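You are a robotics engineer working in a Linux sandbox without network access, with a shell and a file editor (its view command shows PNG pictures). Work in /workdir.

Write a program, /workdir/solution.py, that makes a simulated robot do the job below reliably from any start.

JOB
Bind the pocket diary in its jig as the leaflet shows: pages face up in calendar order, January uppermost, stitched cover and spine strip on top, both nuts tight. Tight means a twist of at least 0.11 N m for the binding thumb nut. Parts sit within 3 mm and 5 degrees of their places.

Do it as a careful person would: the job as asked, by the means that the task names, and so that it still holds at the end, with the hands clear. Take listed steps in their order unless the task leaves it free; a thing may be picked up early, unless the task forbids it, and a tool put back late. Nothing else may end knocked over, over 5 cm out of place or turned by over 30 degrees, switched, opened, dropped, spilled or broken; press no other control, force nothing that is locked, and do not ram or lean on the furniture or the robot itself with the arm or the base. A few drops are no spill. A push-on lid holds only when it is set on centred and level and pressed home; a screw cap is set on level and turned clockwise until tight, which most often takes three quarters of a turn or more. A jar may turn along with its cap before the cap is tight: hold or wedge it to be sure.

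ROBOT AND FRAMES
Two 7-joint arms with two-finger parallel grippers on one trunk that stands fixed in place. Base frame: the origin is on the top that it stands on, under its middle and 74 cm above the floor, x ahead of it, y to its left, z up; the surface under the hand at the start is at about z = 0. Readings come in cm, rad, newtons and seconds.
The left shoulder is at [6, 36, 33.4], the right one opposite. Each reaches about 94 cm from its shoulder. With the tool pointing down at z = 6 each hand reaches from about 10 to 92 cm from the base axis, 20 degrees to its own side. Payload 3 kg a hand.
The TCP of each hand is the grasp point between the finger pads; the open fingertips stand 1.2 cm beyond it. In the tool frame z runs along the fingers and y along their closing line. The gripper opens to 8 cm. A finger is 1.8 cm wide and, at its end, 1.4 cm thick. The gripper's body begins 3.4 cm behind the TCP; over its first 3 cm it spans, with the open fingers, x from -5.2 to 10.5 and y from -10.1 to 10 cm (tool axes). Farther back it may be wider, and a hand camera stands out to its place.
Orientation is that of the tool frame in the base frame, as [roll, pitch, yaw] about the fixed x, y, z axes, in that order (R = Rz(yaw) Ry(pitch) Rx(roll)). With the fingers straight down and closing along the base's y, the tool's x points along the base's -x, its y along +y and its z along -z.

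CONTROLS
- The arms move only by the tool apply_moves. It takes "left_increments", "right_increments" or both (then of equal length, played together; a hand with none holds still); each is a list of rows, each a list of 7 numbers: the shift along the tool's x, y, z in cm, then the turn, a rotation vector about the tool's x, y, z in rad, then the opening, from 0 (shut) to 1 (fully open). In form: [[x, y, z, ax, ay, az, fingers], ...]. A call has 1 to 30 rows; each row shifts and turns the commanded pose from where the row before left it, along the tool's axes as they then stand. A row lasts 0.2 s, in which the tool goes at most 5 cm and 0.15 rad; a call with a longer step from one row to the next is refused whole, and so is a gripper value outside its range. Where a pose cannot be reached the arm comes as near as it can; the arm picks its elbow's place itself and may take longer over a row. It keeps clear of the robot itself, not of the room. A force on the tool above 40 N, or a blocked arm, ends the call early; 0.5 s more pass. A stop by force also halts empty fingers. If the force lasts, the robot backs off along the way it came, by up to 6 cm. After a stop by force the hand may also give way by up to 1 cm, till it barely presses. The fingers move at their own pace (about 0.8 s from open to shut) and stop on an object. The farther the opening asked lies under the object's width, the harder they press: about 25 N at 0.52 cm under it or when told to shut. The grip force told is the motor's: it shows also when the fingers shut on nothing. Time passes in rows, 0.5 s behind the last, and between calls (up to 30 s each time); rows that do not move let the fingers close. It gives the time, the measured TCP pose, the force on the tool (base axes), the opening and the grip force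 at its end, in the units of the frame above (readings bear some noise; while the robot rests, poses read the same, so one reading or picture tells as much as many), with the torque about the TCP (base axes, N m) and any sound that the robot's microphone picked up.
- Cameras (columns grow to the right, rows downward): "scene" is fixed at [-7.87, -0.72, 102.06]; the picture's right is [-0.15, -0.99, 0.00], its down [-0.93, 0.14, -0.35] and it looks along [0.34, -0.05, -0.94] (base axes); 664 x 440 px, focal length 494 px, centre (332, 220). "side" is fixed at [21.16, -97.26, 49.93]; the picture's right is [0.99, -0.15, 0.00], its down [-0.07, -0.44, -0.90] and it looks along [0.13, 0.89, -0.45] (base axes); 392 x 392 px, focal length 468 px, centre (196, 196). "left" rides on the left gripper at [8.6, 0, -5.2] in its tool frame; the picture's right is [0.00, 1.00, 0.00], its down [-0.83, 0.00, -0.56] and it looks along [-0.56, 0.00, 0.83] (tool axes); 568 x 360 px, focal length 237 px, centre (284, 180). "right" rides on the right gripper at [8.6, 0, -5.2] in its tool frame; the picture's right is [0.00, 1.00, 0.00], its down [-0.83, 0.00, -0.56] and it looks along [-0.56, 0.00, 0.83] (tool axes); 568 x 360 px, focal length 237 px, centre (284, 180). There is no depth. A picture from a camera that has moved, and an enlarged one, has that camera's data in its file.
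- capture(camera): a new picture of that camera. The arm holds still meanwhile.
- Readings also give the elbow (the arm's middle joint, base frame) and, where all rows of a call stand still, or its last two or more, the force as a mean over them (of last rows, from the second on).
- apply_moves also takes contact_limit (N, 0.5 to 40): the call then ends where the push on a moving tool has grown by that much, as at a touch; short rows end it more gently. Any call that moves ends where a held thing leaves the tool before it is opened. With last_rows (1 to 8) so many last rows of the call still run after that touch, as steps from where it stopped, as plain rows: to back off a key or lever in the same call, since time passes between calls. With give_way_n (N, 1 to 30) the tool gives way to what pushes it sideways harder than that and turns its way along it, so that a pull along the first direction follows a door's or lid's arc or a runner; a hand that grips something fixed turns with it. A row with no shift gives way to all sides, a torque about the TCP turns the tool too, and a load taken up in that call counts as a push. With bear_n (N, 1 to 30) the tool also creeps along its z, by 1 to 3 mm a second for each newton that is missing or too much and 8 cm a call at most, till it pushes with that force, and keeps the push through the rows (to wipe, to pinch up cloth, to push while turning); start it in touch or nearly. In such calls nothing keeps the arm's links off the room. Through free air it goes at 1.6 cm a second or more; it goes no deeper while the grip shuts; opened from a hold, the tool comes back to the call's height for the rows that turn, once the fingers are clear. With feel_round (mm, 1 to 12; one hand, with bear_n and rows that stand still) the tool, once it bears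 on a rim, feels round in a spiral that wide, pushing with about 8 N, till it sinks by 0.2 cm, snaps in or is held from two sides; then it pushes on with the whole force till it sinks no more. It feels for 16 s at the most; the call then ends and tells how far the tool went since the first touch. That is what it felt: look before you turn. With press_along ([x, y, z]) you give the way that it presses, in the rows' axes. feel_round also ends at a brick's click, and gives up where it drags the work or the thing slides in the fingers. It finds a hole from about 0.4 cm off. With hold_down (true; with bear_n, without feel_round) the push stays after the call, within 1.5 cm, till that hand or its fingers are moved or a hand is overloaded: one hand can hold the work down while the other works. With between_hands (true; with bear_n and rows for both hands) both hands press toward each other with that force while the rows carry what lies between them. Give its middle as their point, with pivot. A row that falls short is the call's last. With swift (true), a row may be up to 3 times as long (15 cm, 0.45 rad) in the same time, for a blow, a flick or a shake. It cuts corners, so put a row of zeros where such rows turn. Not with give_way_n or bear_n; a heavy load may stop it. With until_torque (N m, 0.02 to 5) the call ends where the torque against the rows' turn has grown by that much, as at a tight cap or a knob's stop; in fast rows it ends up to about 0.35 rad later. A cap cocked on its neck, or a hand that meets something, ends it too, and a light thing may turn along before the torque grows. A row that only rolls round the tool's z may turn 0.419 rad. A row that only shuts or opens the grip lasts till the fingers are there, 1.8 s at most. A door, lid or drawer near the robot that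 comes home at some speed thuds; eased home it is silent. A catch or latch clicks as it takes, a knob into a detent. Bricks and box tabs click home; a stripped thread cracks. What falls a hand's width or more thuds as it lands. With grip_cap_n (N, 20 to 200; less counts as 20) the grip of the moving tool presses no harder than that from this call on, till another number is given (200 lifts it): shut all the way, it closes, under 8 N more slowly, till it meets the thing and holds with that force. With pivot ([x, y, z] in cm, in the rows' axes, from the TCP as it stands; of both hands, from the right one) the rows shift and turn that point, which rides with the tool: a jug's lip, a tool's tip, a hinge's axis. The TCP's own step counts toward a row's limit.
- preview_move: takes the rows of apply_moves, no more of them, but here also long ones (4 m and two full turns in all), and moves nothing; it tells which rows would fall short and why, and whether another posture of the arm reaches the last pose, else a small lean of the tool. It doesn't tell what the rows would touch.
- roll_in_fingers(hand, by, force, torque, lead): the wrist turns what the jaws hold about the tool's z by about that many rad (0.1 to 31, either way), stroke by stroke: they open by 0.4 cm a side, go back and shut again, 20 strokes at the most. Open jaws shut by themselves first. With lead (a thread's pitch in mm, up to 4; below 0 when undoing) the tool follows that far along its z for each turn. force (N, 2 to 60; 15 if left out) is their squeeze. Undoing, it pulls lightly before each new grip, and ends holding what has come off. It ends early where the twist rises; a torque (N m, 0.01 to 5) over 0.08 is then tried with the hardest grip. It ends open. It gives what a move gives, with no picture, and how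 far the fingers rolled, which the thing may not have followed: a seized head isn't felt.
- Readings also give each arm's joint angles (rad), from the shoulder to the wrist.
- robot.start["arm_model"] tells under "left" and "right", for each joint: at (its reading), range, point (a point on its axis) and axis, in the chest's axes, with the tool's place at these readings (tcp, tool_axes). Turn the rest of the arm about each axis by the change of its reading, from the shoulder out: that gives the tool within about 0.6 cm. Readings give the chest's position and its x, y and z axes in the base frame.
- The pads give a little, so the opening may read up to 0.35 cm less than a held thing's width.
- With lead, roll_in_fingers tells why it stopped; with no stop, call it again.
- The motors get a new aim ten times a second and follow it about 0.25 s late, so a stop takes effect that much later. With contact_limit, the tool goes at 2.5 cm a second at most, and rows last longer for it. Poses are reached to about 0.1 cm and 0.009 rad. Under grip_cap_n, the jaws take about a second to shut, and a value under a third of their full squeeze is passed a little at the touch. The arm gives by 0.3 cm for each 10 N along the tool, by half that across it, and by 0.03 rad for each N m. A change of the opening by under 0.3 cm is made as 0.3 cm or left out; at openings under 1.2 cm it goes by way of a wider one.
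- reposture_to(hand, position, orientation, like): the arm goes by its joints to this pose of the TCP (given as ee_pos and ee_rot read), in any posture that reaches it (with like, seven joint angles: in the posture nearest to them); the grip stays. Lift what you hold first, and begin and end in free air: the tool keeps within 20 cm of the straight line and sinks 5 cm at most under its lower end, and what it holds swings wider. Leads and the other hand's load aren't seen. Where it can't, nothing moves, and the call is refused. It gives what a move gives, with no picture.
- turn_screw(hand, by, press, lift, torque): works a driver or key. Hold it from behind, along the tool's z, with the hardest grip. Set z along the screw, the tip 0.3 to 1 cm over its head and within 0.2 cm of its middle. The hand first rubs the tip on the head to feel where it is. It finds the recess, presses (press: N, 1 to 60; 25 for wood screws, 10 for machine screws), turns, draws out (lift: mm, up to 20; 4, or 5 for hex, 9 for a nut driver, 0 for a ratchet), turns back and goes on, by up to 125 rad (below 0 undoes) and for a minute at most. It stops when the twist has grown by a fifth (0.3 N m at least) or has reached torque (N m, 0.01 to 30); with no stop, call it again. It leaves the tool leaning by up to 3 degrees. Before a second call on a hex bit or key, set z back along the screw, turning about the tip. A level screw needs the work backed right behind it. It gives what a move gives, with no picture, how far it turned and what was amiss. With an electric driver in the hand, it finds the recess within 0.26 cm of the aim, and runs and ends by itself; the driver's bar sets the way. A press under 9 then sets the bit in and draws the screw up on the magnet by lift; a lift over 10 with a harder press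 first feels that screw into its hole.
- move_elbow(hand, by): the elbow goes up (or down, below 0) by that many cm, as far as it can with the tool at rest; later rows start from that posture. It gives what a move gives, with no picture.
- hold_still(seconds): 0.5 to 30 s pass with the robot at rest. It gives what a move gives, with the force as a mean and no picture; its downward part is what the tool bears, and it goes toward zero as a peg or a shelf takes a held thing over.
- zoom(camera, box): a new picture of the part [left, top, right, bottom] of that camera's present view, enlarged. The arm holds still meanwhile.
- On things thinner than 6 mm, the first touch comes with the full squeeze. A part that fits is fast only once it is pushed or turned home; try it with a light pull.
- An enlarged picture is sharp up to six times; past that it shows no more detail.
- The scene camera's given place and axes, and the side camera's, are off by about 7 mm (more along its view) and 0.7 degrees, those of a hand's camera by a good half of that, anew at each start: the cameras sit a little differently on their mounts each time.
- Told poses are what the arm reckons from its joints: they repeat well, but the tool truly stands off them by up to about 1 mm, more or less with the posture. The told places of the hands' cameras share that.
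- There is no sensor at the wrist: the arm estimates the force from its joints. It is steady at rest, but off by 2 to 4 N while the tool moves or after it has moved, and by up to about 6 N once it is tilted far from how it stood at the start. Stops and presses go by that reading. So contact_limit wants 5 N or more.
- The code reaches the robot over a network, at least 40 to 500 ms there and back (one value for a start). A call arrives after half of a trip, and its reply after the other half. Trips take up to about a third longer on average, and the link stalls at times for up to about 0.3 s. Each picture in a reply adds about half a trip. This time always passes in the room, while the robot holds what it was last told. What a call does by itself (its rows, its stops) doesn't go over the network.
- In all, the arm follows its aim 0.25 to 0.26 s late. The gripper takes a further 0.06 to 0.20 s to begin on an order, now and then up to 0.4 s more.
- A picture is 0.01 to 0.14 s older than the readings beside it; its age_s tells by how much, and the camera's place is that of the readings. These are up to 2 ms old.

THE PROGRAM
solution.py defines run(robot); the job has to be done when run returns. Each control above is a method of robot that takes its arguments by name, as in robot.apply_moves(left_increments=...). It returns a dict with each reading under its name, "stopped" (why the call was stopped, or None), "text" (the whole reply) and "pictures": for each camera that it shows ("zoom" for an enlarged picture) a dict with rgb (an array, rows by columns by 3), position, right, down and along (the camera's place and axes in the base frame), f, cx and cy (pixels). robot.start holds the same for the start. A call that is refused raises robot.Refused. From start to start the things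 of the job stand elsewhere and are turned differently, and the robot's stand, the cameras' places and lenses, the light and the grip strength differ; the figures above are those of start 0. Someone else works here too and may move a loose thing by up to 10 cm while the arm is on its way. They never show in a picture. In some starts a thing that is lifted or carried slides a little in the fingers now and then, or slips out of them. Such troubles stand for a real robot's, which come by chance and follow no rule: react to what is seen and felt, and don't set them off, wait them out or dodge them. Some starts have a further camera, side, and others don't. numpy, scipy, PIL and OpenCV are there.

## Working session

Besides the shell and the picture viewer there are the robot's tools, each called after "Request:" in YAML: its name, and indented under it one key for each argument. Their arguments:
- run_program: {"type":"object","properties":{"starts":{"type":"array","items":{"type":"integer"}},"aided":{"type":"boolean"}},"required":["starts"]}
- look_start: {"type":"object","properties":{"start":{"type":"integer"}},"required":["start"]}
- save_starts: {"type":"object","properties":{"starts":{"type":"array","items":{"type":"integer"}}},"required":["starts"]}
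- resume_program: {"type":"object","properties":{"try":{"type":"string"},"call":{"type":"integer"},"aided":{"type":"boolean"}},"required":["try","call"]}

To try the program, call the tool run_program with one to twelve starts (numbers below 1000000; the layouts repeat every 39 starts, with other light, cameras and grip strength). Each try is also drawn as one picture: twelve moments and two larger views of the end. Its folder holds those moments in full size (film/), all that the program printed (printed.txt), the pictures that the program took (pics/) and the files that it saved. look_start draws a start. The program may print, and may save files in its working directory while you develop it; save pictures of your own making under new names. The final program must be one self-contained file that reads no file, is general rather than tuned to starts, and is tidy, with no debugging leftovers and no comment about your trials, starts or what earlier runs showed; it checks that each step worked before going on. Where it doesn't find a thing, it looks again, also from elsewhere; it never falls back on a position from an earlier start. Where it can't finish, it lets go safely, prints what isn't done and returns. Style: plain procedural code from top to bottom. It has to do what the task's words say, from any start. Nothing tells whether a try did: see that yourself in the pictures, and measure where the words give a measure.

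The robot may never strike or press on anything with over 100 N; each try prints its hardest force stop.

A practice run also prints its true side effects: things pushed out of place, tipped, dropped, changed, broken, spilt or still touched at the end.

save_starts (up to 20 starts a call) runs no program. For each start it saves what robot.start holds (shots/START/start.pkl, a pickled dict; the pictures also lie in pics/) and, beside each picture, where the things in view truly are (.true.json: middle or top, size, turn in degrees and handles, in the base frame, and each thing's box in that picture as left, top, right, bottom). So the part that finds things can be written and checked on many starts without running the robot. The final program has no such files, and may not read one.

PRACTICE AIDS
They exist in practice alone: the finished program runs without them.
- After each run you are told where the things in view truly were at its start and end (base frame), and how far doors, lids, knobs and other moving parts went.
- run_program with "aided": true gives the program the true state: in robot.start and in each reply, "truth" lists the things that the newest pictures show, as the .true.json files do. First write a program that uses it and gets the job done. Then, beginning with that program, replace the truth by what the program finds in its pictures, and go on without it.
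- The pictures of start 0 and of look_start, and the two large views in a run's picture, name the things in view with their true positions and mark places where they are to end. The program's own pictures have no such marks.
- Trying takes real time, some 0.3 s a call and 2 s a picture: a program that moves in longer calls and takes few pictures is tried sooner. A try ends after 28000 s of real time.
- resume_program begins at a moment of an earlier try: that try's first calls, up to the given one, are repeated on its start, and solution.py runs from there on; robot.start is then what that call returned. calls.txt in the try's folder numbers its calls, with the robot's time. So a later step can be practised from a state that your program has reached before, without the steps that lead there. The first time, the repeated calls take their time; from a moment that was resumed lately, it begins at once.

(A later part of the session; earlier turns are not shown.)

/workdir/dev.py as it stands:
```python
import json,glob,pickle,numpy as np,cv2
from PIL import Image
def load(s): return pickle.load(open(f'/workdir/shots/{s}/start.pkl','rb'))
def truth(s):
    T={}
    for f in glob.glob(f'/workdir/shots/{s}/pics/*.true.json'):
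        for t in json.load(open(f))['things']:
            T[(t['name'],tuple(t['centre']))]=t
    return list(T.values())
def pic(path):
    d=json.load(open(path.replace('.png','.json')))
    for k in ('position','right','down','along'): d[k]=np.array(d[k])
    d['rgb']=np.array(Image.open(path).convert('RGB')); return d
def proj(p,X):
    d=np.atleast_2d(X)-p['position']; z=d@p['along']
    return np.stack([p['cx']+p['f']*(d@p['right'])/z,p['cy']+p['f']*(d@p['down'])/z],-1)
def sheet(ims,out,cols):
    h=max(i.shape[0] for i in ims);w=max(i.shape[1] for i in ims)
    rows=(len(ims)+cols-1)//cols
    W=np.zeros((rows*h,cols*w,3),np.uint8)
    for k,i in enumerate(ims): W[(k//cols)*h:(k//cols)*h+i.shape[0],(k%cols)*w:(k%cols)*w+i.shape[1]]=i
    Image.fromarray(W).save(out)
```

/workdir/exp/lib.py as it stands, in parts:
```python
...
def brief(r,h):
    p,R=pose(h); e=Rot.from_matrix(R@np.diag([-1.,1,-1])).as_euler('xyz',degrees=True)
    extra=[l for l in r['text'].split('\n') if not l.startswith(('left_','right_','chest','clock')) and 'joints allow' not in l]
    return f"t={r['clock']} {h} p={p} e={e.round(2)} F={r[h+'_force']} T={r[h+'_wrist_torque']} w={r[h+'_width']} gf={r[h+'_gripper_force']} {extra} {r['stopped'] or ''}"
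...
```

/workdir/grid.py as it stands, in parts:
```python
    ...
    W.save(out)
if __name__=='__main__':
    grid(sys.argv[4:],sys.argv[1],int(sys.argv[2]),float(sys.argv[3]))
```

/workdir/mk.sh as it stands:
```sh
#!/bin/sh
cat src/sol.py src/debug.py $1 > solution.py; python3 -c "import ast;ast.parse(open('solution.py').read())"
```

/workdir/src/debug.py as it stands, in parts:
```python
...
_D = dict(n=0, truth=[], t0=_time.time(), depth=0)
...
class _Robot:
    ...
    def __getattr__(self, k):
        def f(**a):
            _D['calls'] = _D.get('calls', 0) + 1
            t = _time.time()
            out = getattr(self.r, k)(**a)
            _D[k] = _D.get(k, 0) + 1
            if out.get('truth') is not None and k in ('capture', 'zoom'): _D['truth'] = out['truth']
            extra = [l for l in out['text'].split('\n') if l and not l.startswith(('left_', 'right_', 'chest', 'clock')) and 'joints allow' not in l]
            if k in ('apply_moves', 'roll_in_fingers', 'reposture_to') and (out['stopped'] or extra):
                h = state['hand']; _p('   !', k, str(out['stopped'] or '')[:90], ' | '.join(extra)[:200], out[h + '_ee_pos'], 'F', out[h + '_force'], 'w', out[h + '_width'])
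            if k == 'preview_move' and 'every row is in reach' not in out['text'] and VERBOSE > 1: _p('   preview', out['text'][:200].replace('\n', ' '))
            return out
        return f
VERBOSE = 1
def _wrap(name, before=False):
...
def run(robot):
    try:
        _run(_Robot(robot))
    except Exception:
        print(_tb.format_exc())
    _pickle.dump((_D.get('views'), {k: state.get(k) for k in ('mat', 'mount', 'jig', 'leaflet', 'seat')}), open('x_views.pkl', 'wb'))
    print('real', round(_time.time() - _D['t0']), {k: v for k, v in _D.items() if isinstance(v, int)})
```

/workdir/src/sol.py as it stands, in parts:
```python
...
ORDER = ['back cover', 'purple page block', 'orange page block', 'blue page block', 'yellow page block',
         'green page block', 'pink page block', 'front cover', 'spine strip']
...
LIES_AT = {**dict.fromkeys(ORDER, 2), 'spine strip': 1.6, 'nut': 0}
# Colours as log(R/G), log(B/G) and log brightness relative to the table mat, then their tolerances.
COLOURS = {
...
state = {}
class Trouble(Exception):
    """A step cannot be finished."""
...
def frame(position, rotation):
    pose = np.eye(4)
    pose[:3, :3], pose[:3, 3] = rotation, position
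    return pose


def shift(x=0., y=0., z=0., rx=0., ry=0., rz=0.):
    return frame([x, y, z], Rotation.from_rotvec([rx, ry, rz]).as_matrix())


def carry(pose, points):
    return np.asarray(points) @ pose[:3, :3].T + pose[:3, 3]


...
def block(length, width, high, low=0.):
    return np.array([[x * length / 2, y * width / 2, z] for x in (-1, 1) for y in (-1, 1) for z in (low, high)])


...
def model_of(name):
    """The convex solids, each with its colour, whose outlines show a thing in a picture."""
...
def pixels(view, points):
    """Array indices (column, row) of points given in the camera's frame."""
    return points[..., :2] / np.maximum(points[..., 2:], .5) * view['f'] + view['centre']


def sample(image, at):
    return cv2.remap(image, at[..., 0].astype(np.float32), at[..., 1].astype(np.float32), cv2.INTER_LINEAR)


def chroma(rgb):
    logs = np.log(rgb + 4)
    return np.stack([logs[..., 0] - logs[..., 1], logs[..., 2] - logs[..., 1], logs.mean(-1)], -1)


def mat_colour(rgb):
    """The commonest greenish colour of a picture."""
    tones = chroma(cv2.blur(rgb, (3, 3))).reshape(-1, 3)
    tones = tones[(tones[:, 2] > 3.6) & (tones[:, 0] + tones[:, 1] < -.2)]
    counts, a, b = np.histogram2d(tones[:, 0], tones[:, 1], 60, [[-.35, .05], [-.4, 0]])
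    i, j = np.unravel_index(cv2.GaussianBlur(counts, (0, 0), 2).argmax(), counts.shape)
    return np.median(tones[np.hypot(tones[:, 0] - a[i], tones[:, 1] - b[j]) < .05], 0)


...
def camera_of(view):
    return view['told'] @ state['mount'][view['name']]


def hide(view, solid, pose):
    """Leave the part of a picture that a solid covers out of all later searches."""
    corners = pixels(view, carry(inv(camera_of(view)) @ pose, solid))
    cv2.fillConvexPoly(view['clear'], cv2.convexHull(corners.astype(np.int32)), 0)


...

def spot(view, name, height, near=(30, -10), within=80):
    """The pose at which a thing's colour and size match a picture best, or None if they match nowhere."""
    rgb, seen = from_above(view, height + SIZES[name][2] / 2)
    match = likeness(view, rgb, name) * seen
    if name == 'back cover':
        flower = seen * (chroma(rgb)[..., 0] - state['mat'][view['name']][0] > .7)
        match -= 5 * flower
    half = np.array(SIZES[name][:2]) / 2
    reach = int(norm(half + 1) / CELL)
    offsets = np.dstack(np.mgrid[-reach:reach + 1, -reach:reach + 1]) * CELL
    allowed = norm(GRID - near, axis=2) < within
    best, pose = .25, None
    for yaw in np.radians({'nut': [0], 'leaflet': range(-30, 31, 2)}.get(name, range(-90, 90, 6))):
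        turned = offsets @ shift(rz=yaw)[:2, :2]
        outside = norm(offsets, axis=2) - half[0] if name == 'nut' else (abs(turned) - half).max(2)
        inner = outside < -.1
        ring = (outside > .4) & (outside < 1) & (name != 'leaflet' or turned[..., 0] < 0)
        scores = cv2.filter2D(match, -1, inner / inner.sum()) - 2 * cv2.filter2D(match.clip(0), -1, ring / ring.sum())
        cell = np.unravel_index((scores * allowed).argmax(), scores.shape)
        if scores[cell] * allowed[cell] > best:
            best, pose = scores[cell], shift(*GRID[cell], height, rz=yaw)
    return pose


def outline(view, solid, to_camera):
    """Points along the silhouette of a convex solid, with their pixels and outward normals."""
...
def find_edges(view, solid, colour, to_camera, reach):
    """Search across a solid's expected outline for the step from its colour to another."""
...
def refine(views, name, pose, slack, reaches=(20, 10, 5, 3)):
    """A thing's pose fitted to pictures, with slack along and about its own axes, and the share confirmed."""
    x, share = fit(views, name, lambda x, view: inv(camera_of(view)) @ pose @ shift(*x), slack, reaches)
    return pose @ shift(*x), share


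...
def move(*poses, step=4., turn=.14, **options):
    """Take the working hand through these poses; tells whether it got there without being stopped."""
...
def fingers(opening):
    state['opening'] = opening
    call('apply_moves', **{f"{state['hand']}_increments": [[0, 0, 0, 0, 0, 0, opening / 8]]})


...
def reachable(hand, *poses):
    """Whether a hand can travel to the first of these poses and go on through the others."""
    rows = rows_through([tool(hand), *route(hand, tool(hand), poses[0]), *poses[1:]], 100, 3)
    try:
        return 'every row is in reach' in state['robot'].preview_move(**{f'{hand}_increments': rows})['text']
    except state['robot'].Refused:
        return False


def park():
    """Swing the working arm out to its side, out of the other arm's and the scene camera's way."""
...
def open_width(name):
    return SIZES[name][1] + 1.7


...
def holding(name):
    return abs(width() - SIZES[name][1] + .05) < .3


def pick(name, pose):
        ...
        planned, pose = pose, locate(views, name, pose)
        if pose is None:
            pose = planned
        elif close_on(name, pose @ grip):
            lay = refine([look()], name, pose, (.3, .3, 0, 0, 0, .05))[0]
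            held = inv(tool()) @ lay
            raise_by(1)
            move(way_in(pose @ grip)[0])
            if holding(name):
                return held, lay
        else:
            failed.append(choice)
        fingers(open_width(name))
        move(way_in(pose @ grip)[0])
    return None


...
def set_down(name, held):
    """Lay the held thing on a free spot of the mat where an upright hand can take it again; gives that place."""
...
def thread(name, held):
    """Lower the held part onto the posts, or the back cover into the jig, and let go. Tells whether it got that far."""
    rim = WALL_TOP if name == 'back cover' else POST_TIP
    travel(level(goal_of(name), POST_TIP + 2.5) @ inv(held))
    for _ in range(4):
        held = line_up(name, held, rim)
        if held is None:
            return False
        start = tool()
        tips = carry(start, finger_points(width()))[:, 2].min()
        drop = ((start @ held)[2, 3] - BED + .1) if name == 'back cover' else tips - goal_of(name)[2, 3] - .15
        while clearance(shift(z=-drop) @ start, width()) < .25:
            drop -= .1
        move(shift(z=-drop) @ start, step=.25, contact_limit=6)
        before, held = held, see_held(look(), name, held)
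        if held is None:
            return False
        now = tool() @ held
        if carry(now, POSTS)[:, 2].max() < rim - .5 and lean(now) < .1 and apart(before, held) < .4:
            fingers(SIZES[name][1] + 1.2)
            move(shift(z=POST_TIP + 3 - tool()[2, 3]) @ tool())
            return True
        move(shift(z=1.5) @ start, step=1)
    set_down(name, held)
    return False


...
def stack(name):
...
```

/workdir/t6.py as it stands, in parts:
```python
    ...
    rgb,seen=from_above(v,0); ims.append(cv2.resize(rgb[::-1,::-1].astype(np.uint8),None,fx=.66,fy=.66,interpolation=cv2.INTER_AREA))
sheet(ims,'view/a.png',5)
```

Request:
run_program:
  starts: [0]
  aided: true

```text
start 0: the program ran to its end; ended at 355 s after 293 calls; force stops 0; side effects: none; picture: runs/019_start0/film.png
truly, at the start (base frame, cm): back cover middle [37.4, 14.1, 4.1], turned -80.0 degrees; purple page block middle [22.3, -26.4, 2.2], turned -89.0 degrees; orange page block middle [22.2, 20.5, 2.2], turned -80.0 degrees; blue page block middle [35.9, -17.2, 2.2], turned -89.0 degrees; yellow page block middle [23.9, 11.6, 2.2], turned -80.0 degrees; green page block middle [36.1, -26.2, 2.2], turned -89.0 degrees; pink page block middle [35.8, 23.0, 2.2], turned -80.0 degrees; stitched front cover middle [22.1, -17.4, 2.2], turned -89.0 degrees; spine strip middle [37.3, -37.5, 1.8], turned -97.0 degrees; binding thumb nut middle [47.4, -21.9, 0.6], turned -172.0 degrees; binding thumb nut middle [38.3, -49.5, 0.6], turned -27.0 degrees; strip rest middle [32.3, -36.9, 0.8], turned -97.0 degrees; leaflet middle [63.0, -0.4, 13.3], turned -98.0 degrees; gathering board middle [29.1, -21.8, 1.0], turned -89.0 degrees; cotton reel middle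 [67.6, -55.0, 2.8], turned -90.0 degrees; cotton reel middle [62.6, -62.0, 2.8], turned -90.0 degrees
truly, at the end (base frame, cm): back cover middle [31.6, -5.0, 4.7], turned -90.0 degrees; purple page block middle [31.6, -5.0, 3.1], turned -91.0 degrees; orange page block middle [31.6, -5.0, 3.5], turned -90.0 degrees; blue page block middle [31.6, -5.0, 3.9], turned -90.0 degrees; yellow page block middle [31.6, -5.0, 4.3], turned -90.0 degrees; green page block middle [31.5, -5.0, 4.7], turned -90.0 degrees; pink page block middle [31.6, -5.0, 5.1], turned -90.0 degrees; stitched front cover middle [31.6, -5.0, 5.4], turned -90.0 degrees; spine strip middle [31.6, -2.9, 6.7], turned -90.0 degrees; binding thumb nut middle [47.4, -21.9, 0.6], turned -172.0 degrees; binding thumb nut middle [38.3, -49.5, 0.6], turned -27.0 degrees
-5.06 0.00 y0.3 l0.0],0.98) d [ 0. -0. -0.] 
303s c238     refine (v84) front  ([31.74 -5.08 7.22 y-0.1 l0.5],0.75) d [-0.    0.02 -0.03] T[31.6, -5.0] z7.2 y0 l1
303s c238     refine (v84) jig ([31.71 -5.06 0.00 y0.3 l0.0],0.99) d [ 0. -0. -0.] 
306s c240     refine (v85) front  ([31.75 -5.03 5.87 y-0.1 l0.3],0.97) d [-0.04  0.    0.03] T[31.6, -5.0] z5.9 y0 l1
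307s c241     fingers 7.0 -> 7.02 [31.69 -5.03 6.66 y-0.2 l0.7]
308s c242   = thread True
308s c243    refine (v86) front  ([31.76 -5.01 5.24 y0.0 l0.2],0.97) d [ 0.01  0.02 -0.06] T[31.6, -5.0] z5.3 y0 l0
308s c243   = is_seated True
308s c243  = stack None
308s c243  stack spine strip
308s c243    spot v1 spine  [37.25 -38.25 1.60 y-12.0 l0.0] T[37.3, -37.5] z1.6 y-7 l0
308s c243   pick spine strip [37.25 -38.25 1.60 y-12.0 l0.0]
308s c276     grip right [ 0. 48.] 1.5 previews 66
331s c280     spot v87 spine  [37.50 -37.50 1.60 y-6.0 l0.0] T[37.3, -37.5] z1.6 y-7 l0
331s c280     refine (v87) spine  ([37.18 -37.55 1.38 y-7.4 l1.3],0.76) d [-0.31 -0.08 -0.22] T[37.3, -37.5] z1.6 y-7 l0
331s c280     refine (v87) spine  ([37.19 -37.56 1.60 y-7.5 l0.0],0.76) d [ 0.01 -0.02 -0.  ] T[37.3, -37.5] z1.6 y-7 l0
335s c282     refine (v87,v88) spine  ([37.19 -37.55 1.47 y-7.4 l2.2],0.63) d [ 0.    0.01 -0.13] T[37.3, -37.5] z1.6 y-7 l0
335s c282     refine (v87,v88) spine  ([37.17 -37.56 1.60 y-7.5 l0.0],0.62) d [-0.02 -0.01 -0.  ] T[37.3, -37.5] z1.6 y-7 l0
340s c284     fingers 0 -> 1.45 [38.98 -37.73 2.30 y-7.4 l48.0]
340s c284    = close_on True
340s c285     refine (v89) spine  ([37.28 -37.55 1.60 y-7.7 l0.0],0.32) d [ 0.1   0.03 -0.  ] T[37.3, -37.5] z1.6 y-7 l0
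343s c287   = pick ([0.63 -0.04 1.74 y0.2 l48.0],[37.28 -37.55 1.60 y-7.7 l0.0])
343s c287   thread spine strip [0.63 -0.04 1.74 y0.2 l48.0]
346s c289     refine (v90) spine  ([31.76 -3.07 9.39 y-0.1 l0.9],0.57) d [-0.04 -0.   -0.  ] T[31.8, -3.0] z9.4 y0 l1
346s c289     refine (v90) spine  ([31.76 -3.07 9.39 y-0.1 l0.9],0.57) d [-0.04 -0.   -0.  ] T[31.8, -3.0] z9.4 y0 l1
346s c289   = thread False
348s c290    fingers 3.2 -> 3.25 [33.53 -3.03 10.08 y0.2 l48.1]
348s c290    spot v1 spine  None 
348s c290   survey
355s c293   = survey v91
355s c293    spot v91 spine  [33.25 -3.00 1.60 y0.0 l0.0] T[31.6, -2.9] z6.0 y0 l46
355s c293   pick spine strip [33.25 -3.00 1.60 y0.0 l0.0]
Not finished: no hand reaches the spine strip.
real 638 {'n': 91, 'depth': 0, 'calls': 293, 'apply_moves': 131, 'reposture_to': 5, 'capture': 91, 'preview_move': 66}
```

```bash
cd /workdir; head -75 runs/019_start0/printed.txt | cut -c1-170; grep -n "grip\|!" runs/019_start0/printed.txt | cut -c1-200; ls runs/019_start0; du -sh runs/019_start0; df -h . | tail -1
```

```text
6s c2  survey
11s c5  = survey v1
11s c5   spot v1 jig [32.25 -4.50 0.00 y0.0 l0.0] 
32s c20   refine (v2,v3,v4,v5,v6) jig ([31.55 -5.12 0.00 y0.0 l0.0],0.34) d [-0.7  -0.62  0.  ] 
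32s c20   calib share 0.85 5
32s c20   mount [ 0.11 -0.09  0.32] [0.34 0.18 0.14] [31.55 -5.00 0.00 y0.1 l0.0] [-0.09 -0.2   4.56]
64s c38   refine (v7,v8,v9,v10,v11) jig ([31.29 -4.87 0.00 y0.5 l0.0],0.49) d [-0.26  0.13  0.  ] 
64s c38   calib share 0.87 5
64s c38   mount [-0.21  0.09  0.46] [-0.32  0.06  0.1 ] [31.72 -5.04 0.00 y0.3 l0.0] [-0.11 -0.19  4.64]
64s c38   spot v1 leafle [55.75 -0.25 0.00 y-8.0 l0.0] T[63.0, -0.4] z0.0 y-8 l0
64s c38  stack back cover
64s c38    spot v1 back c [37.75 14.25 2.00 y12.0 l0.0] T[37.4, 14.1] z2.0 y10 l0
64s c38   pick back cover [37.75 14.25 2.00 y12.0 l0.0]
64s c39     grip left [0. 0.] 0 previews 11
71s c41     spot v12 back c [37.75 14.00 2.00 y12.0 l0.0] T[37.4, 14.1] z2.0 y10 l0
71s c41     refine (v12) back c ([37.60 14.06 1.94 y10.8 l0.2],0.90) d [-0.13  0.08 -0.06] T[37.4, 14.1] z2.0 y10 l0
71s c41     refine (v12) back c ([37.58 14.05 2.00 y10.8 l0.0],0.93) d [-0.02  0.   -0.  ] T[37.4, 14.1] z2.0 y10 l0
75s c43     refine (v12,v13) back c ([37.61 14.07 1.94 y10.8 l0.1],0.90) d [ 0.03  0.01 -0.06] T[37.4, 14.1] z2.0 y10 l0
75s c43     refine (v12,v13) back c ([37.58 14.06 2.00 y10.8 l0.0],0.90) d [-0.03 -0.   -0.  ] T[37.4, 14.1] z2.0 y10 l0
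80s c45     fingers 0 -> 5.71 [37.56 14.15 2.73 y10.8 l0.3]
80s c45    = close_on True
80s c46     refine (v14) back c ([37.55 14.13 2.00 y10.7 l0.0],0.74) d [-0.02  0.08 -0.  ] T[37.4, 14.1] z2.0 y11 l0
83s c48   = pick ([0.02 -0.02 0.73 y0.1 l0.3],[37.55 14.13 2.00 y10.7 l0.0])
83s c48   thread back cover [0.02 -0.02 0.73 y0.1 l0.3]
85s c50     refine (v15) back c ([31.70 -5.01 9.33 y0.3 l0.4],0.81) d [ 0.05  0.01 -0.02] T[31.5, -5.0] z9.4 y0 l0
85s c50     refine (v15) jig ([31.72 -5.05 0.00 y0.3 l0.0],0.98) d [-0. -0. -0.] 
88s c52     refine (v16) back c ([31.70 -5.00 4.76 y0.7 l0.4],0.93) d [-0.   -0.02 -0.01] T[31.5, -5.0] z4.8 y0 l0
88s c52     refine (v16) jig ([31.68 -5.04 0.00 y0.4 l0.0],0.98) d [-0.04  0.   -0.  ] 
90s c54     refine (v17) back c ([31.68 -5.01 4.28 y0.2 l0.4],0.93) d [-0.02 -0.02  0.07] T[31.5, -4.9] z4.2 y0 l1
90s c54     refine (v17) jig ([31.68 -5.06 0.00 y0.4 l0.0],0.96) d [ 0.   -0.01  0.  ] 
91s c56     refine (v18) back c ([31.66 -5.09 3.80 y0.2 l0.1],0.93) d [-0.01  0.03 -0.04] T[31.5, -5.1] z3.8 y0 l1
91s c56     refine (v18) jig ([31.66 -5.05 0.00 y0.3 l0.0],0.97) d [-0.02  0.01 -0.  ] 
91s c57       ! apply_moves stopped in row 6 (left hand): the force on the tool changed by as much as was asked; the c stopped in row 6 (left hand): the force on the tool
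94s c58     refine (v19) back c ([31.74 -5.05 2.62 y0.2 l0.4],0.93) d [ 0.01  0.03 -0.  ] T[31.6, -5.0] z2.6 y0 l1
96s c59     fingers 7.0 -> 6.99 [31.73 -5.06 3.36 y0.1 l0.6]
97s c60   = thread True
97s c61    refine (v20) back c ([31.71 -5.03 2.56 y0.1 l0.2],0.92) d [ 0.05  0.02 -0.04] T[31.6, -5.0] z2.6 y0 l0
97s c61   = is_seated True
97s c61  = stack None
97s c61  stack purple page block
97s c61    spot v1 purple [22.00 -26.75 2.00 y0.0 l0.0] T[22.3, -26.4] z2.0 y1 l0
97s c61   pick purple page block [22.00 -26.75 2.00 y0.0 l0.0]
97s c71     grip left [ 0. 28.] 0 previews 21
103s c73     spot v21 purple [22.50 -26.50 2.00 y0.0 l0.0] T[22.3, -26.4] z2.0 y1 l0
103s c73     refine (v21) purple ([22.35 -26.43 2.03 y1.1 l0.3],0.99) d [-0.15  0.07  0.03] T[22.3, -26.4] z2.0 y1 l0
103s c73     refine (v21) purple ([22.36 -26.43 2.00 y1.1 l0.0],0.99) d [0.01 0.   0.  ] T[22.3, -26.4] z2.0 y1 l0
107s c75     refine (v21,v22) purple ([22.35 -26.43 2.02 y1.1 l0.1],1.00) d [-0.01 -0.    0.02] T[22.3, -26.4] z2.0 y1 l0
107s c75     refine (v21,v22) purple ([22.36 -26.43 2.00 y1.1 l0.0],0.99) d [0.01 0.   0.  ] T[22.3, -26.4] z2.0 y1 l0
112s c77     fingers 0 -> 5.45 [22.52 -26.43 2.83 y1.3 l28.0]
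112s c77    = close_on True
112s c78     refine (v23) purple ([22.32 -26.45 2.00 y1.2 l0.0],1.00) d [-0.04 -0.02  0.  ] T[22.3, -26.4] z2.0 y1 l0
115s c80   = pick ([-0.21 -0.01 0.83 y0.2 l28.0],[22.32 -26.45 2.00 y1.2 l0.0])
115s c80   thread purple page block [-0.21 -0.01 0.83 y0.2 l28.0]
117s c82     refine (v24) purple ([31.78 -5.05 9.26 y-0.0 l0.5],0.99) d [-0.02 -0.   -0.05] T[31.7, -5.0] z9.3 y0 l0
117s c82     refine (v24) jig ([31.64 -4.99 0.00 y0.3 l0.0],0.97) d [-0.02  0.05 -0.  ] 
119s c84     refine (v25) purple ([31.74 -5.09 7.96 y-0.1 l0.0],0.98) d [ 0.   -0.03  0.02] T[31.7, -5.0] z8.0 y0 l0
119s c84     refine (v25) jig ([31.64 -5.03 0.00 y0.3 l0.0],0.98) d [ 0.   -0.04 -0.  ] 
121s c86     refine (v26) purple ([31.73 -4.93 7.49 y-0.1 l0.1],0.98) d [-0.02  0.06 -0.02] T[31.7, -4.9] z7.5 y0 l0
121s c86     refine (v26) jig ([31.64 -4.99 0.00 y0.3 l0.0],0.98) d [-0.    0.04 -0.  ] 
122s c88     refine (v27) purple ([31.64 -5.02 7.17 y0.4 l0.1],0.98) d [ 0.02 -0.03  0.01] T[31.6, -5.0] z7.2 y0 l0
122s c88     refine (v27) jig ([31.65 -5.00 0.00 y0.3 l0.0],0.97) d [ 0.01 -0.01 -0.  ] 
124s c90     refine (v28) purple ([31.71 -4.95 7.15 y-0.1 l0.1],0.98) d [-0.02  0.01 -0.02] T[31.7, -4.9] z7.2 y0 l0
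124s c90     refine (v28) jig ([31.64 -5.01 0.00 y0.3 l0.0],0.98) d [-0.01 -0.01 -0.  ] 
127s c92     refine (v29) purple ([31.66 -5.00 3.93 y-0.1 l0.3],0.95) d [ 0.03 -0.02  0.06] T[31.6, -5.0] z3.9 y0 l0
129s c93     fingers 6.7 -> 6.73 [31.86 -5.00 4.79 y0.0 l27.7]
130s c94   = thread True
130s c95    refine (v30) purple ([31.63 -4.95 2.92 y-1.0 l0.1],0.92) d [-0.05  0.04  0.02] T[31.6, -4.9] z2.9 y-1 l0
130s c95   = is_seated True
130s c95  = stack None
130s c95  stack orange page block
130s c95    spot v1 orange [22.25 21.00 2.00 y12.0 l0.0] T[22.2, 20.5] z2.0 y10 l0
130s c95   pick orange page block [22.25 21.00 2.00 y12.0 l0.0]
130s c102     grip left [ 0. 15.] 1.5 previews 28
136s c104     spot v31 orange [22.25 20.50 2.00 y12.0 l0.0] T[22.2, 20.5] z2.0 y10 l0
136s c104     refine (v31) orange ([22.29 20.47 2.01 y10.8 l0.1],0.99) d [ 0.03 -0.04  0.01] T[22.2, 20.5] z2.0 y10 l0
14:64s c39     grip left [0. 0.] 0 previews 11
33:91s c57       ! apply_moves stopped in row 6 (left hand): the force on the tool changed by as much as was asked; the c stopped in row 6 (left hand): the force on the tool changed by as much as was 
43:97s c71     grip left [ 0. 28.] 0 previews 21
73:130s c102     grip left [ 0. 15.] 1.5 previews 28
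101:162s c125     grip left [0. 0.] 0 previews 29
129:191s c148     grip left [0. 0.] 0 previews 30
157:221s c171     grip left [0. 0.] 0 previews 31
185:249s c194     grip left [0. 0.] 0 previews 32
215:280s c219     grip left [0. 0.] 0 previews 33
245:308s c276     grip right [ 0. 48.] 1.5 previews 66
calls.txt
film
film.png
pics
printed.txt
solution.py
x_views.pkl
32M	runs/019_start0
/dev/vda        252G  1.9G   80G   3% /
```

```bash
cd /workdir; cat > rv.py <<'E'
import pickle,sys,glob
exec(open('src/sol.py').read())
from dev import sheet,Image
np.set_printoptions(precision=3,suppress=True,linewidth=200)
def load_run(n,start=None):
    d=sorted(glob.glob(f'runs/{n:03d}_start{"*" if start is None else start}'))[0]
    V,S=pickle.load(open(d+'/x_views.pkl','rb')); state.update(S)
    class L(dict):
        def __missing__(s,k):
            v=dict(V[k]); v['rgb']=cv2.imdecode(v.pop('jpg'),1).astype(np.float32); v['clear']=cv2.imdecode(v['clear'],0).astype(np.float32); s[k]=v; return v
    l=L(); l.n=max(V); return l
def draw(v,name=None,pose=None,reach=3,k=2):
    im=cv2.resize((v['rgb']*(.8+.2*v['clear'][...,None])).astype(np.uint8),None,fx=k,fy=k,interpolation=cv2.INTER_CUBIC)
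    cv2.putText(im,str(v['n']),(5,22),0,.8,(255,255,0),2)
    if name is None: return im
    T=inv(camera_of(v))@pose
    for s,c in model_of(name):
        for u in outline(v,s,T)[1]: cv2.circle(im,tuple(np.round((u+.5)*k-.5).astype(int).tolist()),1,(0,255,255),-1)
        P,at,n,w=find_edges(v,s,c,T,reach)
        for u,ww in zip(at,w):
            if ww>.3: cv2.circle(im,tuple(np.round((u+.5)*k-.5).astype(int).tolist()),1,(255,0,0),-1)
    return im
def P(x,y,z,yaw=0): return shift(x,y,z,rz=np.radians(yaw))
if __name__=='__main__':
    V=load_run(int(sys.argv[1]),None if sys.argv[2]=='-' else sys.argv[2]); ids=[int(a) for a in sys.argv[3:]]
    sheet([draw(V[i],k=1) for i in ids],'view/a.png',min(3,len(ids)))
E
cat > t8.py <<'E'
from rv import *
V=load_run(19); n='spine strip'
sheet([draw(V[87],n,P(37.19,-37.56,1.6,-7.5))[100:620,300:850],draw(V[89],n,P(37.19,-37.56,1.6,-7.5))[:720,300:850],draw(V[90],n,P(31.76,-3.07,9.39))[:720,300:850]],'view/a.png',3)
E
python3 t8.py; head -5 runs/019_start0/calls.txt | cut -c1-200; ls runs/019_start0/pics | head -5; ls -l --time-style=full-iso runs/019_start0/pics | awk '{print $7,$9}' | grep png | sed -n '10,40p' | cut -c1-12,19-
```

```text
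1 2.9 s apply_moves
2 6.2 s reposture_to
3 8.2 s apply_moves
4 11.3 s reposture_to
5 11.7 s capture
000_left.json
000_left.png
000_right.json
000_right.png
000_scene.json
00:00:00.000 025_right.png
00:00:00.000 034_left.png
00:00:00.000 037_left.png
00:00:00.000 041_left.png
00:00:00.000 045_left.png
00:00:00.000 048_left.png
00:00:00.000 052_left.png
00:00:00.000 055_left.png
00:00:00.000 059_left.png
00:00:00.000 064_left.png
00:00:00.000 066_left.png
00:00:00.000 068_left.png
00:00:00.000 071_left.png
00:00:00.000 073_left.png
00:00:00.000 077_left.png
00:00:00.000 090_left.png
00:00:00.000 093_left.png
00:00:00.000 096_left.png
00:00:00.000 101_left.png
00:00:00.000 104_left.png
00:00:00.000 106_left.png
00:00:00.000 108_left.png
00:00:00.000 110_left.png
00:00:00.000 113_left.png
00:00:00.000 116_left.png
00:00:00.000 126_left.png
00:00:00.000 128_left.png
00:00:00.000 132_left.png
00:00:00.000 136_left.png
00:00:00.000 139_left.png
00:00:00.000 141_left.png
```

View /workdir/view/a.png

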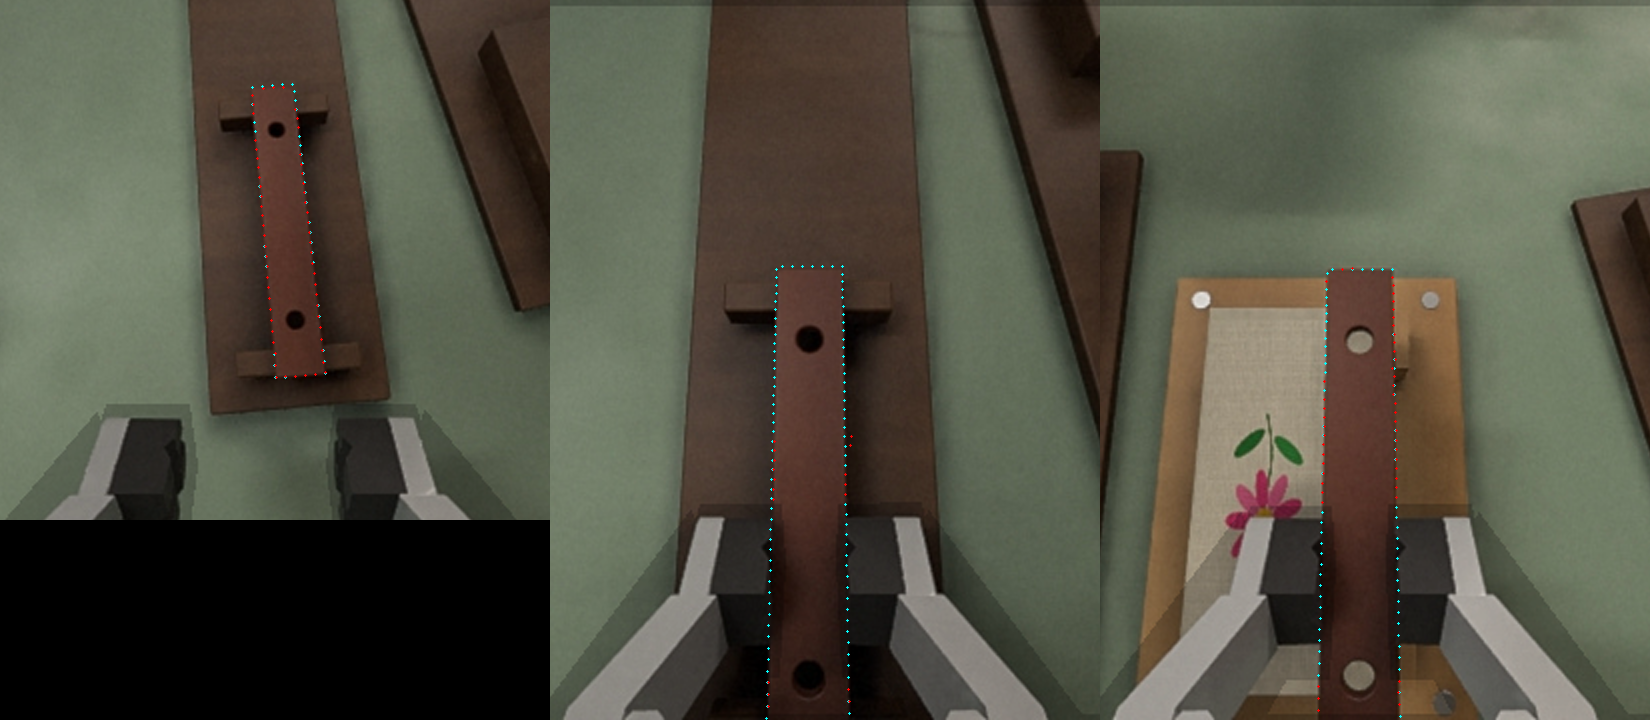

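```bash
cd /workdir; cat > t8.py <<'E'
from rv import *
import dev
V=load_run(19); n='spine strip'
def cols(v,pose,mat):
    T=inv(camera_of(v))@pose; out=[]
    for pts in([[x,0,.4] for x in(-4.5,-2,0,2,4.5)],[[x,y,-1] for x,y in[(-9,0),(-7,0),(0,2.4),(0,-2.4)]]):
        at=pixels(v,carry(T,pts))[None]; c=chroma(sample(cv2.blur(v['rgb'],(2,2)),at)[0])-mat; ok=sample(v['clear'],at)[0]>.9
        out.append(c[ok])
    return out
for k,p in[(87,P(37.19,-37.56,1.6,-7.5)),(88,P(37.19,-37.56,1.6,-7.5)),(89,P(37.19,-37.56,1.6,-7.5)),(90,P(31.76,-3.07,9.39))]:
    a,b=cols(V[k],p,state['mat']['right']); print(k,a.round(2).tolist(),b[:,0].round(2))
for s in range(39):
    st=dev.load(s); t=[t for t in dev.truth(s) if 'spine' in t['name']][0]
    for c in('right','scene'):
        p=st['pictures'][c]; rgb=p['rgb'].astype(np.float32)
        v=dict(name=c,rgb=rgb,f=p['f'],centre=np.array([p['cx'],p['cy']])-.5,told=frame(p['position'],np.array([p['right'],p['down'],p['along']]).T),clear=np.ones(rgb.shape[:2],np.float32))
        state['mount'][c]=np.eye(4); state['mat'][c]=mat_colour(rgb)
        g=spot(v,n,1.6,t['centre'][:2],4)
        if g is None: continue
        g,sh=refine([v],n,g,(.5,.5,0,0,0,.1),(3,2)); a,b=cols(v,g,state['mat'][c])
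        if s%2: print(s,c,round(sh,2),np.median(a,0).round(2),np.median(b,0).round(2))
E
python3 t8.py
```

```text
87 [[0.49000000953674316, 0.019999999552965164, -0.3199999928474426], [0.5199999809265137, 0.029999999329447746, -0.33000001311302185], [0.5600000023841858, 0.019999999552965164, -0.38999998569488525], [0.5600000023841858, -0.029999999329447746, -0.5099999904632568], [0.6100000143051147, -0.009999999776482582, -0.5199999809265137]] [0.33 0.34 0.36 0.32]
88 [[0.46000000834465027, 0.019999999552965164, -0.23000000417232513], [0.47999998927116394, 0.019999999552965164, -0.20999999344348907], [0.5199999809265137, 0.05000000074505806, -0.27000001072883606], [0.5600000023841858, 0.009999999776482582, -0.4099999964237213], [0.6000000238418579, -0.09000000357627869, -0.800000011920929]] [0.31 0.33 0.37 0.3 ]
89 [[0.4699999988079071, 0.07999999821186066, -0.33000001311302185], [0.49000000953674316, 0.05000000074505806, -0.3499999940395355], [0.5600000023841858, 0.019999999552965164, -0.49000000953674316], [0.5799999833106995, 0.029999999329447746, -0.8899999856948853]] [0.32 0.34 0.38 0.32]
90 [[0.5099999904632568, 0.05999999865889549, -0.25999999046325684], [0.5199999809265137, 0.03999999910593033, -0.30000001192092896], [0.5899999737739563, -0.0, -0.47999998927116394], [0.5600000023841858, -0.019999999552965164, -0.8199999928474426]] [-0.    0.02  0.39  0.6 ]
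1 scene 0.93 [ 0.71 -0.14 -0.74] [ 0.45 -0.13 -0.82]
3 scene 0.96 [ 0.65 -0.1  -0.69] [ 0.41 -0.12 -0.78]
5 scene 0.9 [ 0.64 -0.09 -0.71] [ 0.41 -0.08 -0.73]
7 scene 0.95 [ 0.64 -0.08 -0.71] [ 0.41 -0.08 -0.72]
9 scene 0.95 [ 0.64 -0.09 -0.69] [ 0.39 -0.08 -0.73]
11 scene 1.0 [ 0.61 -0.09 -0.63] [ 0.39 -0.08 -0.57]
13 scene 0.99 [ 0.65 -0.07 -0.6 ] [ 0.28  0.01 -0.72]
15 scene 0.95 [ 0.64 -0.09 -0.64] [ 0.4  -0.09 -0.68]
17 scene 0.92 [ 0.62 -0.03 -0.62] [ 0.39  0.   -0.66]
19 scene 1.0 [ 0.6  -0.06 -0.98] [ 0.42 -0.1  -1.2 ]
21 scene 1.0 [ 0.63 -0.1  -0.63] [ 0.42 -0.11 -0.68]
23 scene 0.96 [ 0.56 -0.03 -0.61] [ 0.36 -0.03 -0.63]
25 scene 0.9 [ 0.59 -0.07 -0.63] [ 0.36 -0.04 -0.7 ]
27 scene 0.84 [ 0.7  -0.15 -0.71] [ 0.46 -0.16 -0.78]
29 right 0.86 [ 0.7  -0.15 -0.76] [ 0.44 -0.15 -0.83]
29 scene 0.82 [ 0.55  0.   -0.46] [ 0.33 -0.02 -0.51]
31 scene 1.0 [ 0.59 -0.02 -0.38] [ 0.36 -0.06 -0.44]
33 right 0.93 [ 0.67 -0.11 -0.99] [ 0.43 -0.12 -1.08]
33 scene 0.95 [ 0.63 -0.09 -0.79] [ 0.42 -0.12 -0.96]
35 right 0.65 [ 0.61 -0.04 -0.61] [ 0.42 -0.11 -0.72]
35 scene 0.94 [ 0.69 -0.12 -0.79] [ 0.44 -0.13 -0.83]
37 scene 0.92 [ 0.62 -0.06 -0.69] [ 0.37 -0.05 -0.71]
```

```bash
cd /workdir; python3 - <<'E'
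import re
s=open('src/sol.py').read()
a=s.index("# Colours as"); b=s.index("POSTS = ")
s=s[:a]+'''# Colours relative to the table mat, as log(RB/GG), log(R/B) and log brightness, then their tolerances.
COLOURS = {
    'mat': (0, 0, -.2, .16, .16, 1.2),
    'jig': (.12, .68, -.1, .18, .22, .8),
    'screw': (.24, .02, .1, .2, .23, 1.2),
    'board': (.32, .48, -.7, .15, .3, 1),
    'leaflet': (.24, .08, .2, .12, .13, .7),
    'back cover': (.21, .17, .2, .15, .16, .7),
    'purple page block': (.94, -.22, -.15, .3, .25, 1),
    'orange page block': (.16, 1.08, -.15, .2, .28, 1),
    'blue page block': (.25, -.65, -.1, .24, .28, 1),
    'yellow page block': (-.46, .98, -.05, .26, .29, 1),
    'green page block': (-.52, .06, -.1, .23, .22, 1),
    'pink page block': (.91, .27, 0, .25, .22, 1),
    'front cover': (.21, .15, .2, .15, .16, .7),
    'spine strip': (.55, .66, -.65, .14, .38, 1),
    'nut': (-.28, 1.12, -.4, .42, .55, 1.4)}
'''+s[b:]
s=s.replace('''    logs = np.log(rgb + 4)
    return np.stack([logs[..., 0] - logs[..., 1], logs[..., 2] - logs[..., 1], logs.mean(-1)], -1)''','''    return np.log(rgb + 4) @ np.float32([[1, 1, 1 / 3], [-2, 0, 1 / 3], [1, -1, 1 / 3]])''')
s=s.replace("(tones[:, 0] + tones[:, 1] < -.2)]","(tones[:, 0] < -.2)]").replace("60, [[-.35, .05], [-.4, 0]])","60, [[-.7, -.1], [-.3, .35]])").replace("b[j]) < .05], 0)","b[j]) < .07], 0)")
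s=s.replace("state['mat'][view['name']][0] > .7)","state['mat'][view['name']][0] > .9)")
s=s.replace('''    """Whether a hand can travel to the first of these poses and go on through the others."""
''','''    """Whether a hand can travel to the first of these poses and go on through the others."""
    if hand != state['hand']:
        park()
''')
s=s.replace('''            return
        fingers(open_width(name))
    raise Trouble(f'the {name} did not go''','''            return
        if holding(name):
            set_down(name, held)
    raise Trouble(f'the {name} did not go''')
s=s.replace('''        move(shift(z=1.5) @ start, step=1)
    set_down(name, held)
''','''        move(shift(z=1.5) @ start, step=1)
''')
open('src/sol.py','w').write(s)
d=open('src/debug.py').read()
d=d.replace("_D[k] = _D.get(k, 0) + 1","_D[k] = _D.get(k, 0) + 1; _D['t_'+k] = _D.get('t_'+k, 0.) + _time.time() - t")
d=d.replace("{k: v for k, v in _D.items() if isinstance(v, int)})","{k: round(v) for k, v in _D.items() if isinstance(v, (int, float))}, 'cpu', round(_time.process_time()))")
d=d.replace("""if not l.startswith(('left_'""","""if not l.startswith(('stopped', 'left_'""").replace("if l and not l.startswith(('left_'","if l and not l.startswith(('stopped', 'left_'").replace("str(out['stopped'] or '')[:90]","str(out['stopped'] or '').replace('the force on the tool changed by as much as was asked','touch')[:50]")
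d=d.replace("VERBOSE = 1","VERBOSE = 2")
open('src/debug.py','w').write(d)
E
cat > t5.py <<'E'
from rv import *
import dev,json
L=json.load(open('layouts.json')); S={}
for s in range(0,39,2):
    st=dev.load(s); p=st['pictures']['scene']; rgb=p['rgb'].astype(np.float32); l=L[str(s)]
    v=dict(name='scene',rgb=rgb,f=p['f'],centre=np.array([p['cx'],p['cy']])-.5,told=frame(p['position'],np.array([p['right'],p['down'],p['along']]).T),clear=np.ones(rgb.shape[:2],np.float32))
    state.update(mount={'scene':np.eye(4)},mat={'scene':mat_colour(rgb)})
    out=[]
    for n in ORDER+['nut','leaflet','jig']:
        T=[t[1] for t in l['things'] if n in t[0]] if n not in('jig','leaflet') else [l['jig'][0]] if n=='jig' else [carry(P(*t['centre'][:2],0,t['yaw']+90),[-7.3,0,0]) for t in dev.truth(s) if t['name']==n]
        g=spot(v,n,LIES_AT.get(n,0),*([(60,0),40] if n=='leaflet' else []))
        if g is None: out.append(n[:4]+':None'); continue
        d=min(norm(g[:2,3]-t[:2]) for t in T)
        if d>2.5 and n!='front cover': out.append(f'{n[:4]}:{d:.1f}')
    print(s,state['mat']['scene'].round(2),*out)
E
python3 t5.py; ./mk.sh
```

```text
0 [-0.34  0.1   4.64]
2 [-0.33  0.03  4.72] blue:2.5 spin:4.6 leaf:5.4
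4 [-0.29  0.02  4.79]
6 [-0.29 -0.06  4.83] nut:20.3
8 [-0.28  0.17  4.64] nut:75.4
10 [-0.28 -0.05  4.87] spin:2.6 leaf:2.7
12 [-0.3   0.05  4.81]
14 [-0.31  0.06  4.64]
16 [-0.26 -0.03  4.92] leaf:4.7
18 [-0.25  0.02  4.75] leaf:2.9
20 [-0.31 -0.04  4.61]
22 [-0.32  0.09  4.73]
24 [-0.27 -0.08  4.85] nut:63.1
26 [-0.28  0.02  4.59]
28 [-0.38  0.07  4.62] nut:31.1
30 [-0.27  0.04  4.73]
32 [-0.24 -0.02  4.89]
34 [-0.28 -0.01  4.72]
36 [-0.28 -0.07  4.63]
38 [-0.34  0.03  4.67]
```

```bash
cd /workdir; cat > t5.py <<'E'
from rv import *
import dev,json
L=json.load(open('layouts.json')); S={}
for s in range(0,39):
    st=dev.load(s); p=st['pictures']['scene']; rgb=p['rgb'].astype(np.float32); l=L[str(s)]
    v=dict(name='scene',rgb=rgb,f=p['f'],centre=np.array([p['cx'],p['cy']])-.5,told=frame(p['position'],np.array([p['right'],p['down'],p['along']]).T),clear=np.ones(rgb.shape[:2],np.float32))
    state.update(mount={'scene':np.eye(4)},mat={'scene':mat_colour(rgb)})
    out=[]
    T=[t[1] for t in l['things'] if 'nut' in t[0]]
    for k in range(3):
        g=spot(v,'nut',0)
        if g is None: out.append('None'); continue
        d=min(norm(g[:2,3]-t[:2]) for t in T); hide(v,block(2.2,2.2,1.7),g)
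        out.append('ok' if d<2.5 else str(g[:2,3]))
    if out!=['ok','ok','None']: print(s,*out)
E
python3 t5.py
```

```text
0 ok ok [ 69.75 -57.  ]
1 ok ok [ 60.75 -13.75]
2 ok ok [68.   5.5]
3 ok ok [69.   31.25]
4 ok [70.25 18.75] ok
5 ok ok [70.   12.25]
6 [62.5  11.75] ok ok
7 ok ok [70.25 16.75]
8 [60.5  32.25] ok ok
9 ok ok [65.5 22.5]
10 ok ok [67.75 13.  ]
11 ok ok [70.5 32.5]
12 ok ok [70.25 19.5 ]
13 ok ok [69.25 11.5 ]
14 ok ok [65.5  9.5]
15 ok ok [70.5  14.75]
16 ok ok [67.  21.5]
17 ok ok [64.75 16.75]
18 ok ok [66.   36.75]
19 ok [68.25 26.  ] ok
20 ok ok [70.25 33.75]
21 ok ok [67.5  16.25]
22 ok ok [70.25 18.75]
23 [58.25 23.25] ok ok
24 [65. 18.] ok ok
25 ok ok [65.75 13.25]
26 ok ok [70.5  21.25]
27 [71.75 35.  ] ok ok
28 [ 71.75 -14.5 ] ok ok
29 [ 58.75 -10.25] ok ok
30 ok ok [69.75  9.75]
31 ok [65.25 20.25] ok
32 ok ok [70.25 34.  ]
33 [ 63.5  -13.75] ok [ 67.25 -76.75]
34 ok ok [64. 20.]
35 ok ok [68.25 23.5 ]
36 ok ok [71.5 20.5]
37 ok ok [64.25 22.25]
38 ok ok [63.5 16.5]
```

```bash
cd /workdir; sed -i 's/near=(30, -10), within=80/near=(0, -5), within=77/' src/sol.py; ./mk.sh
```

```text
(no output)
```

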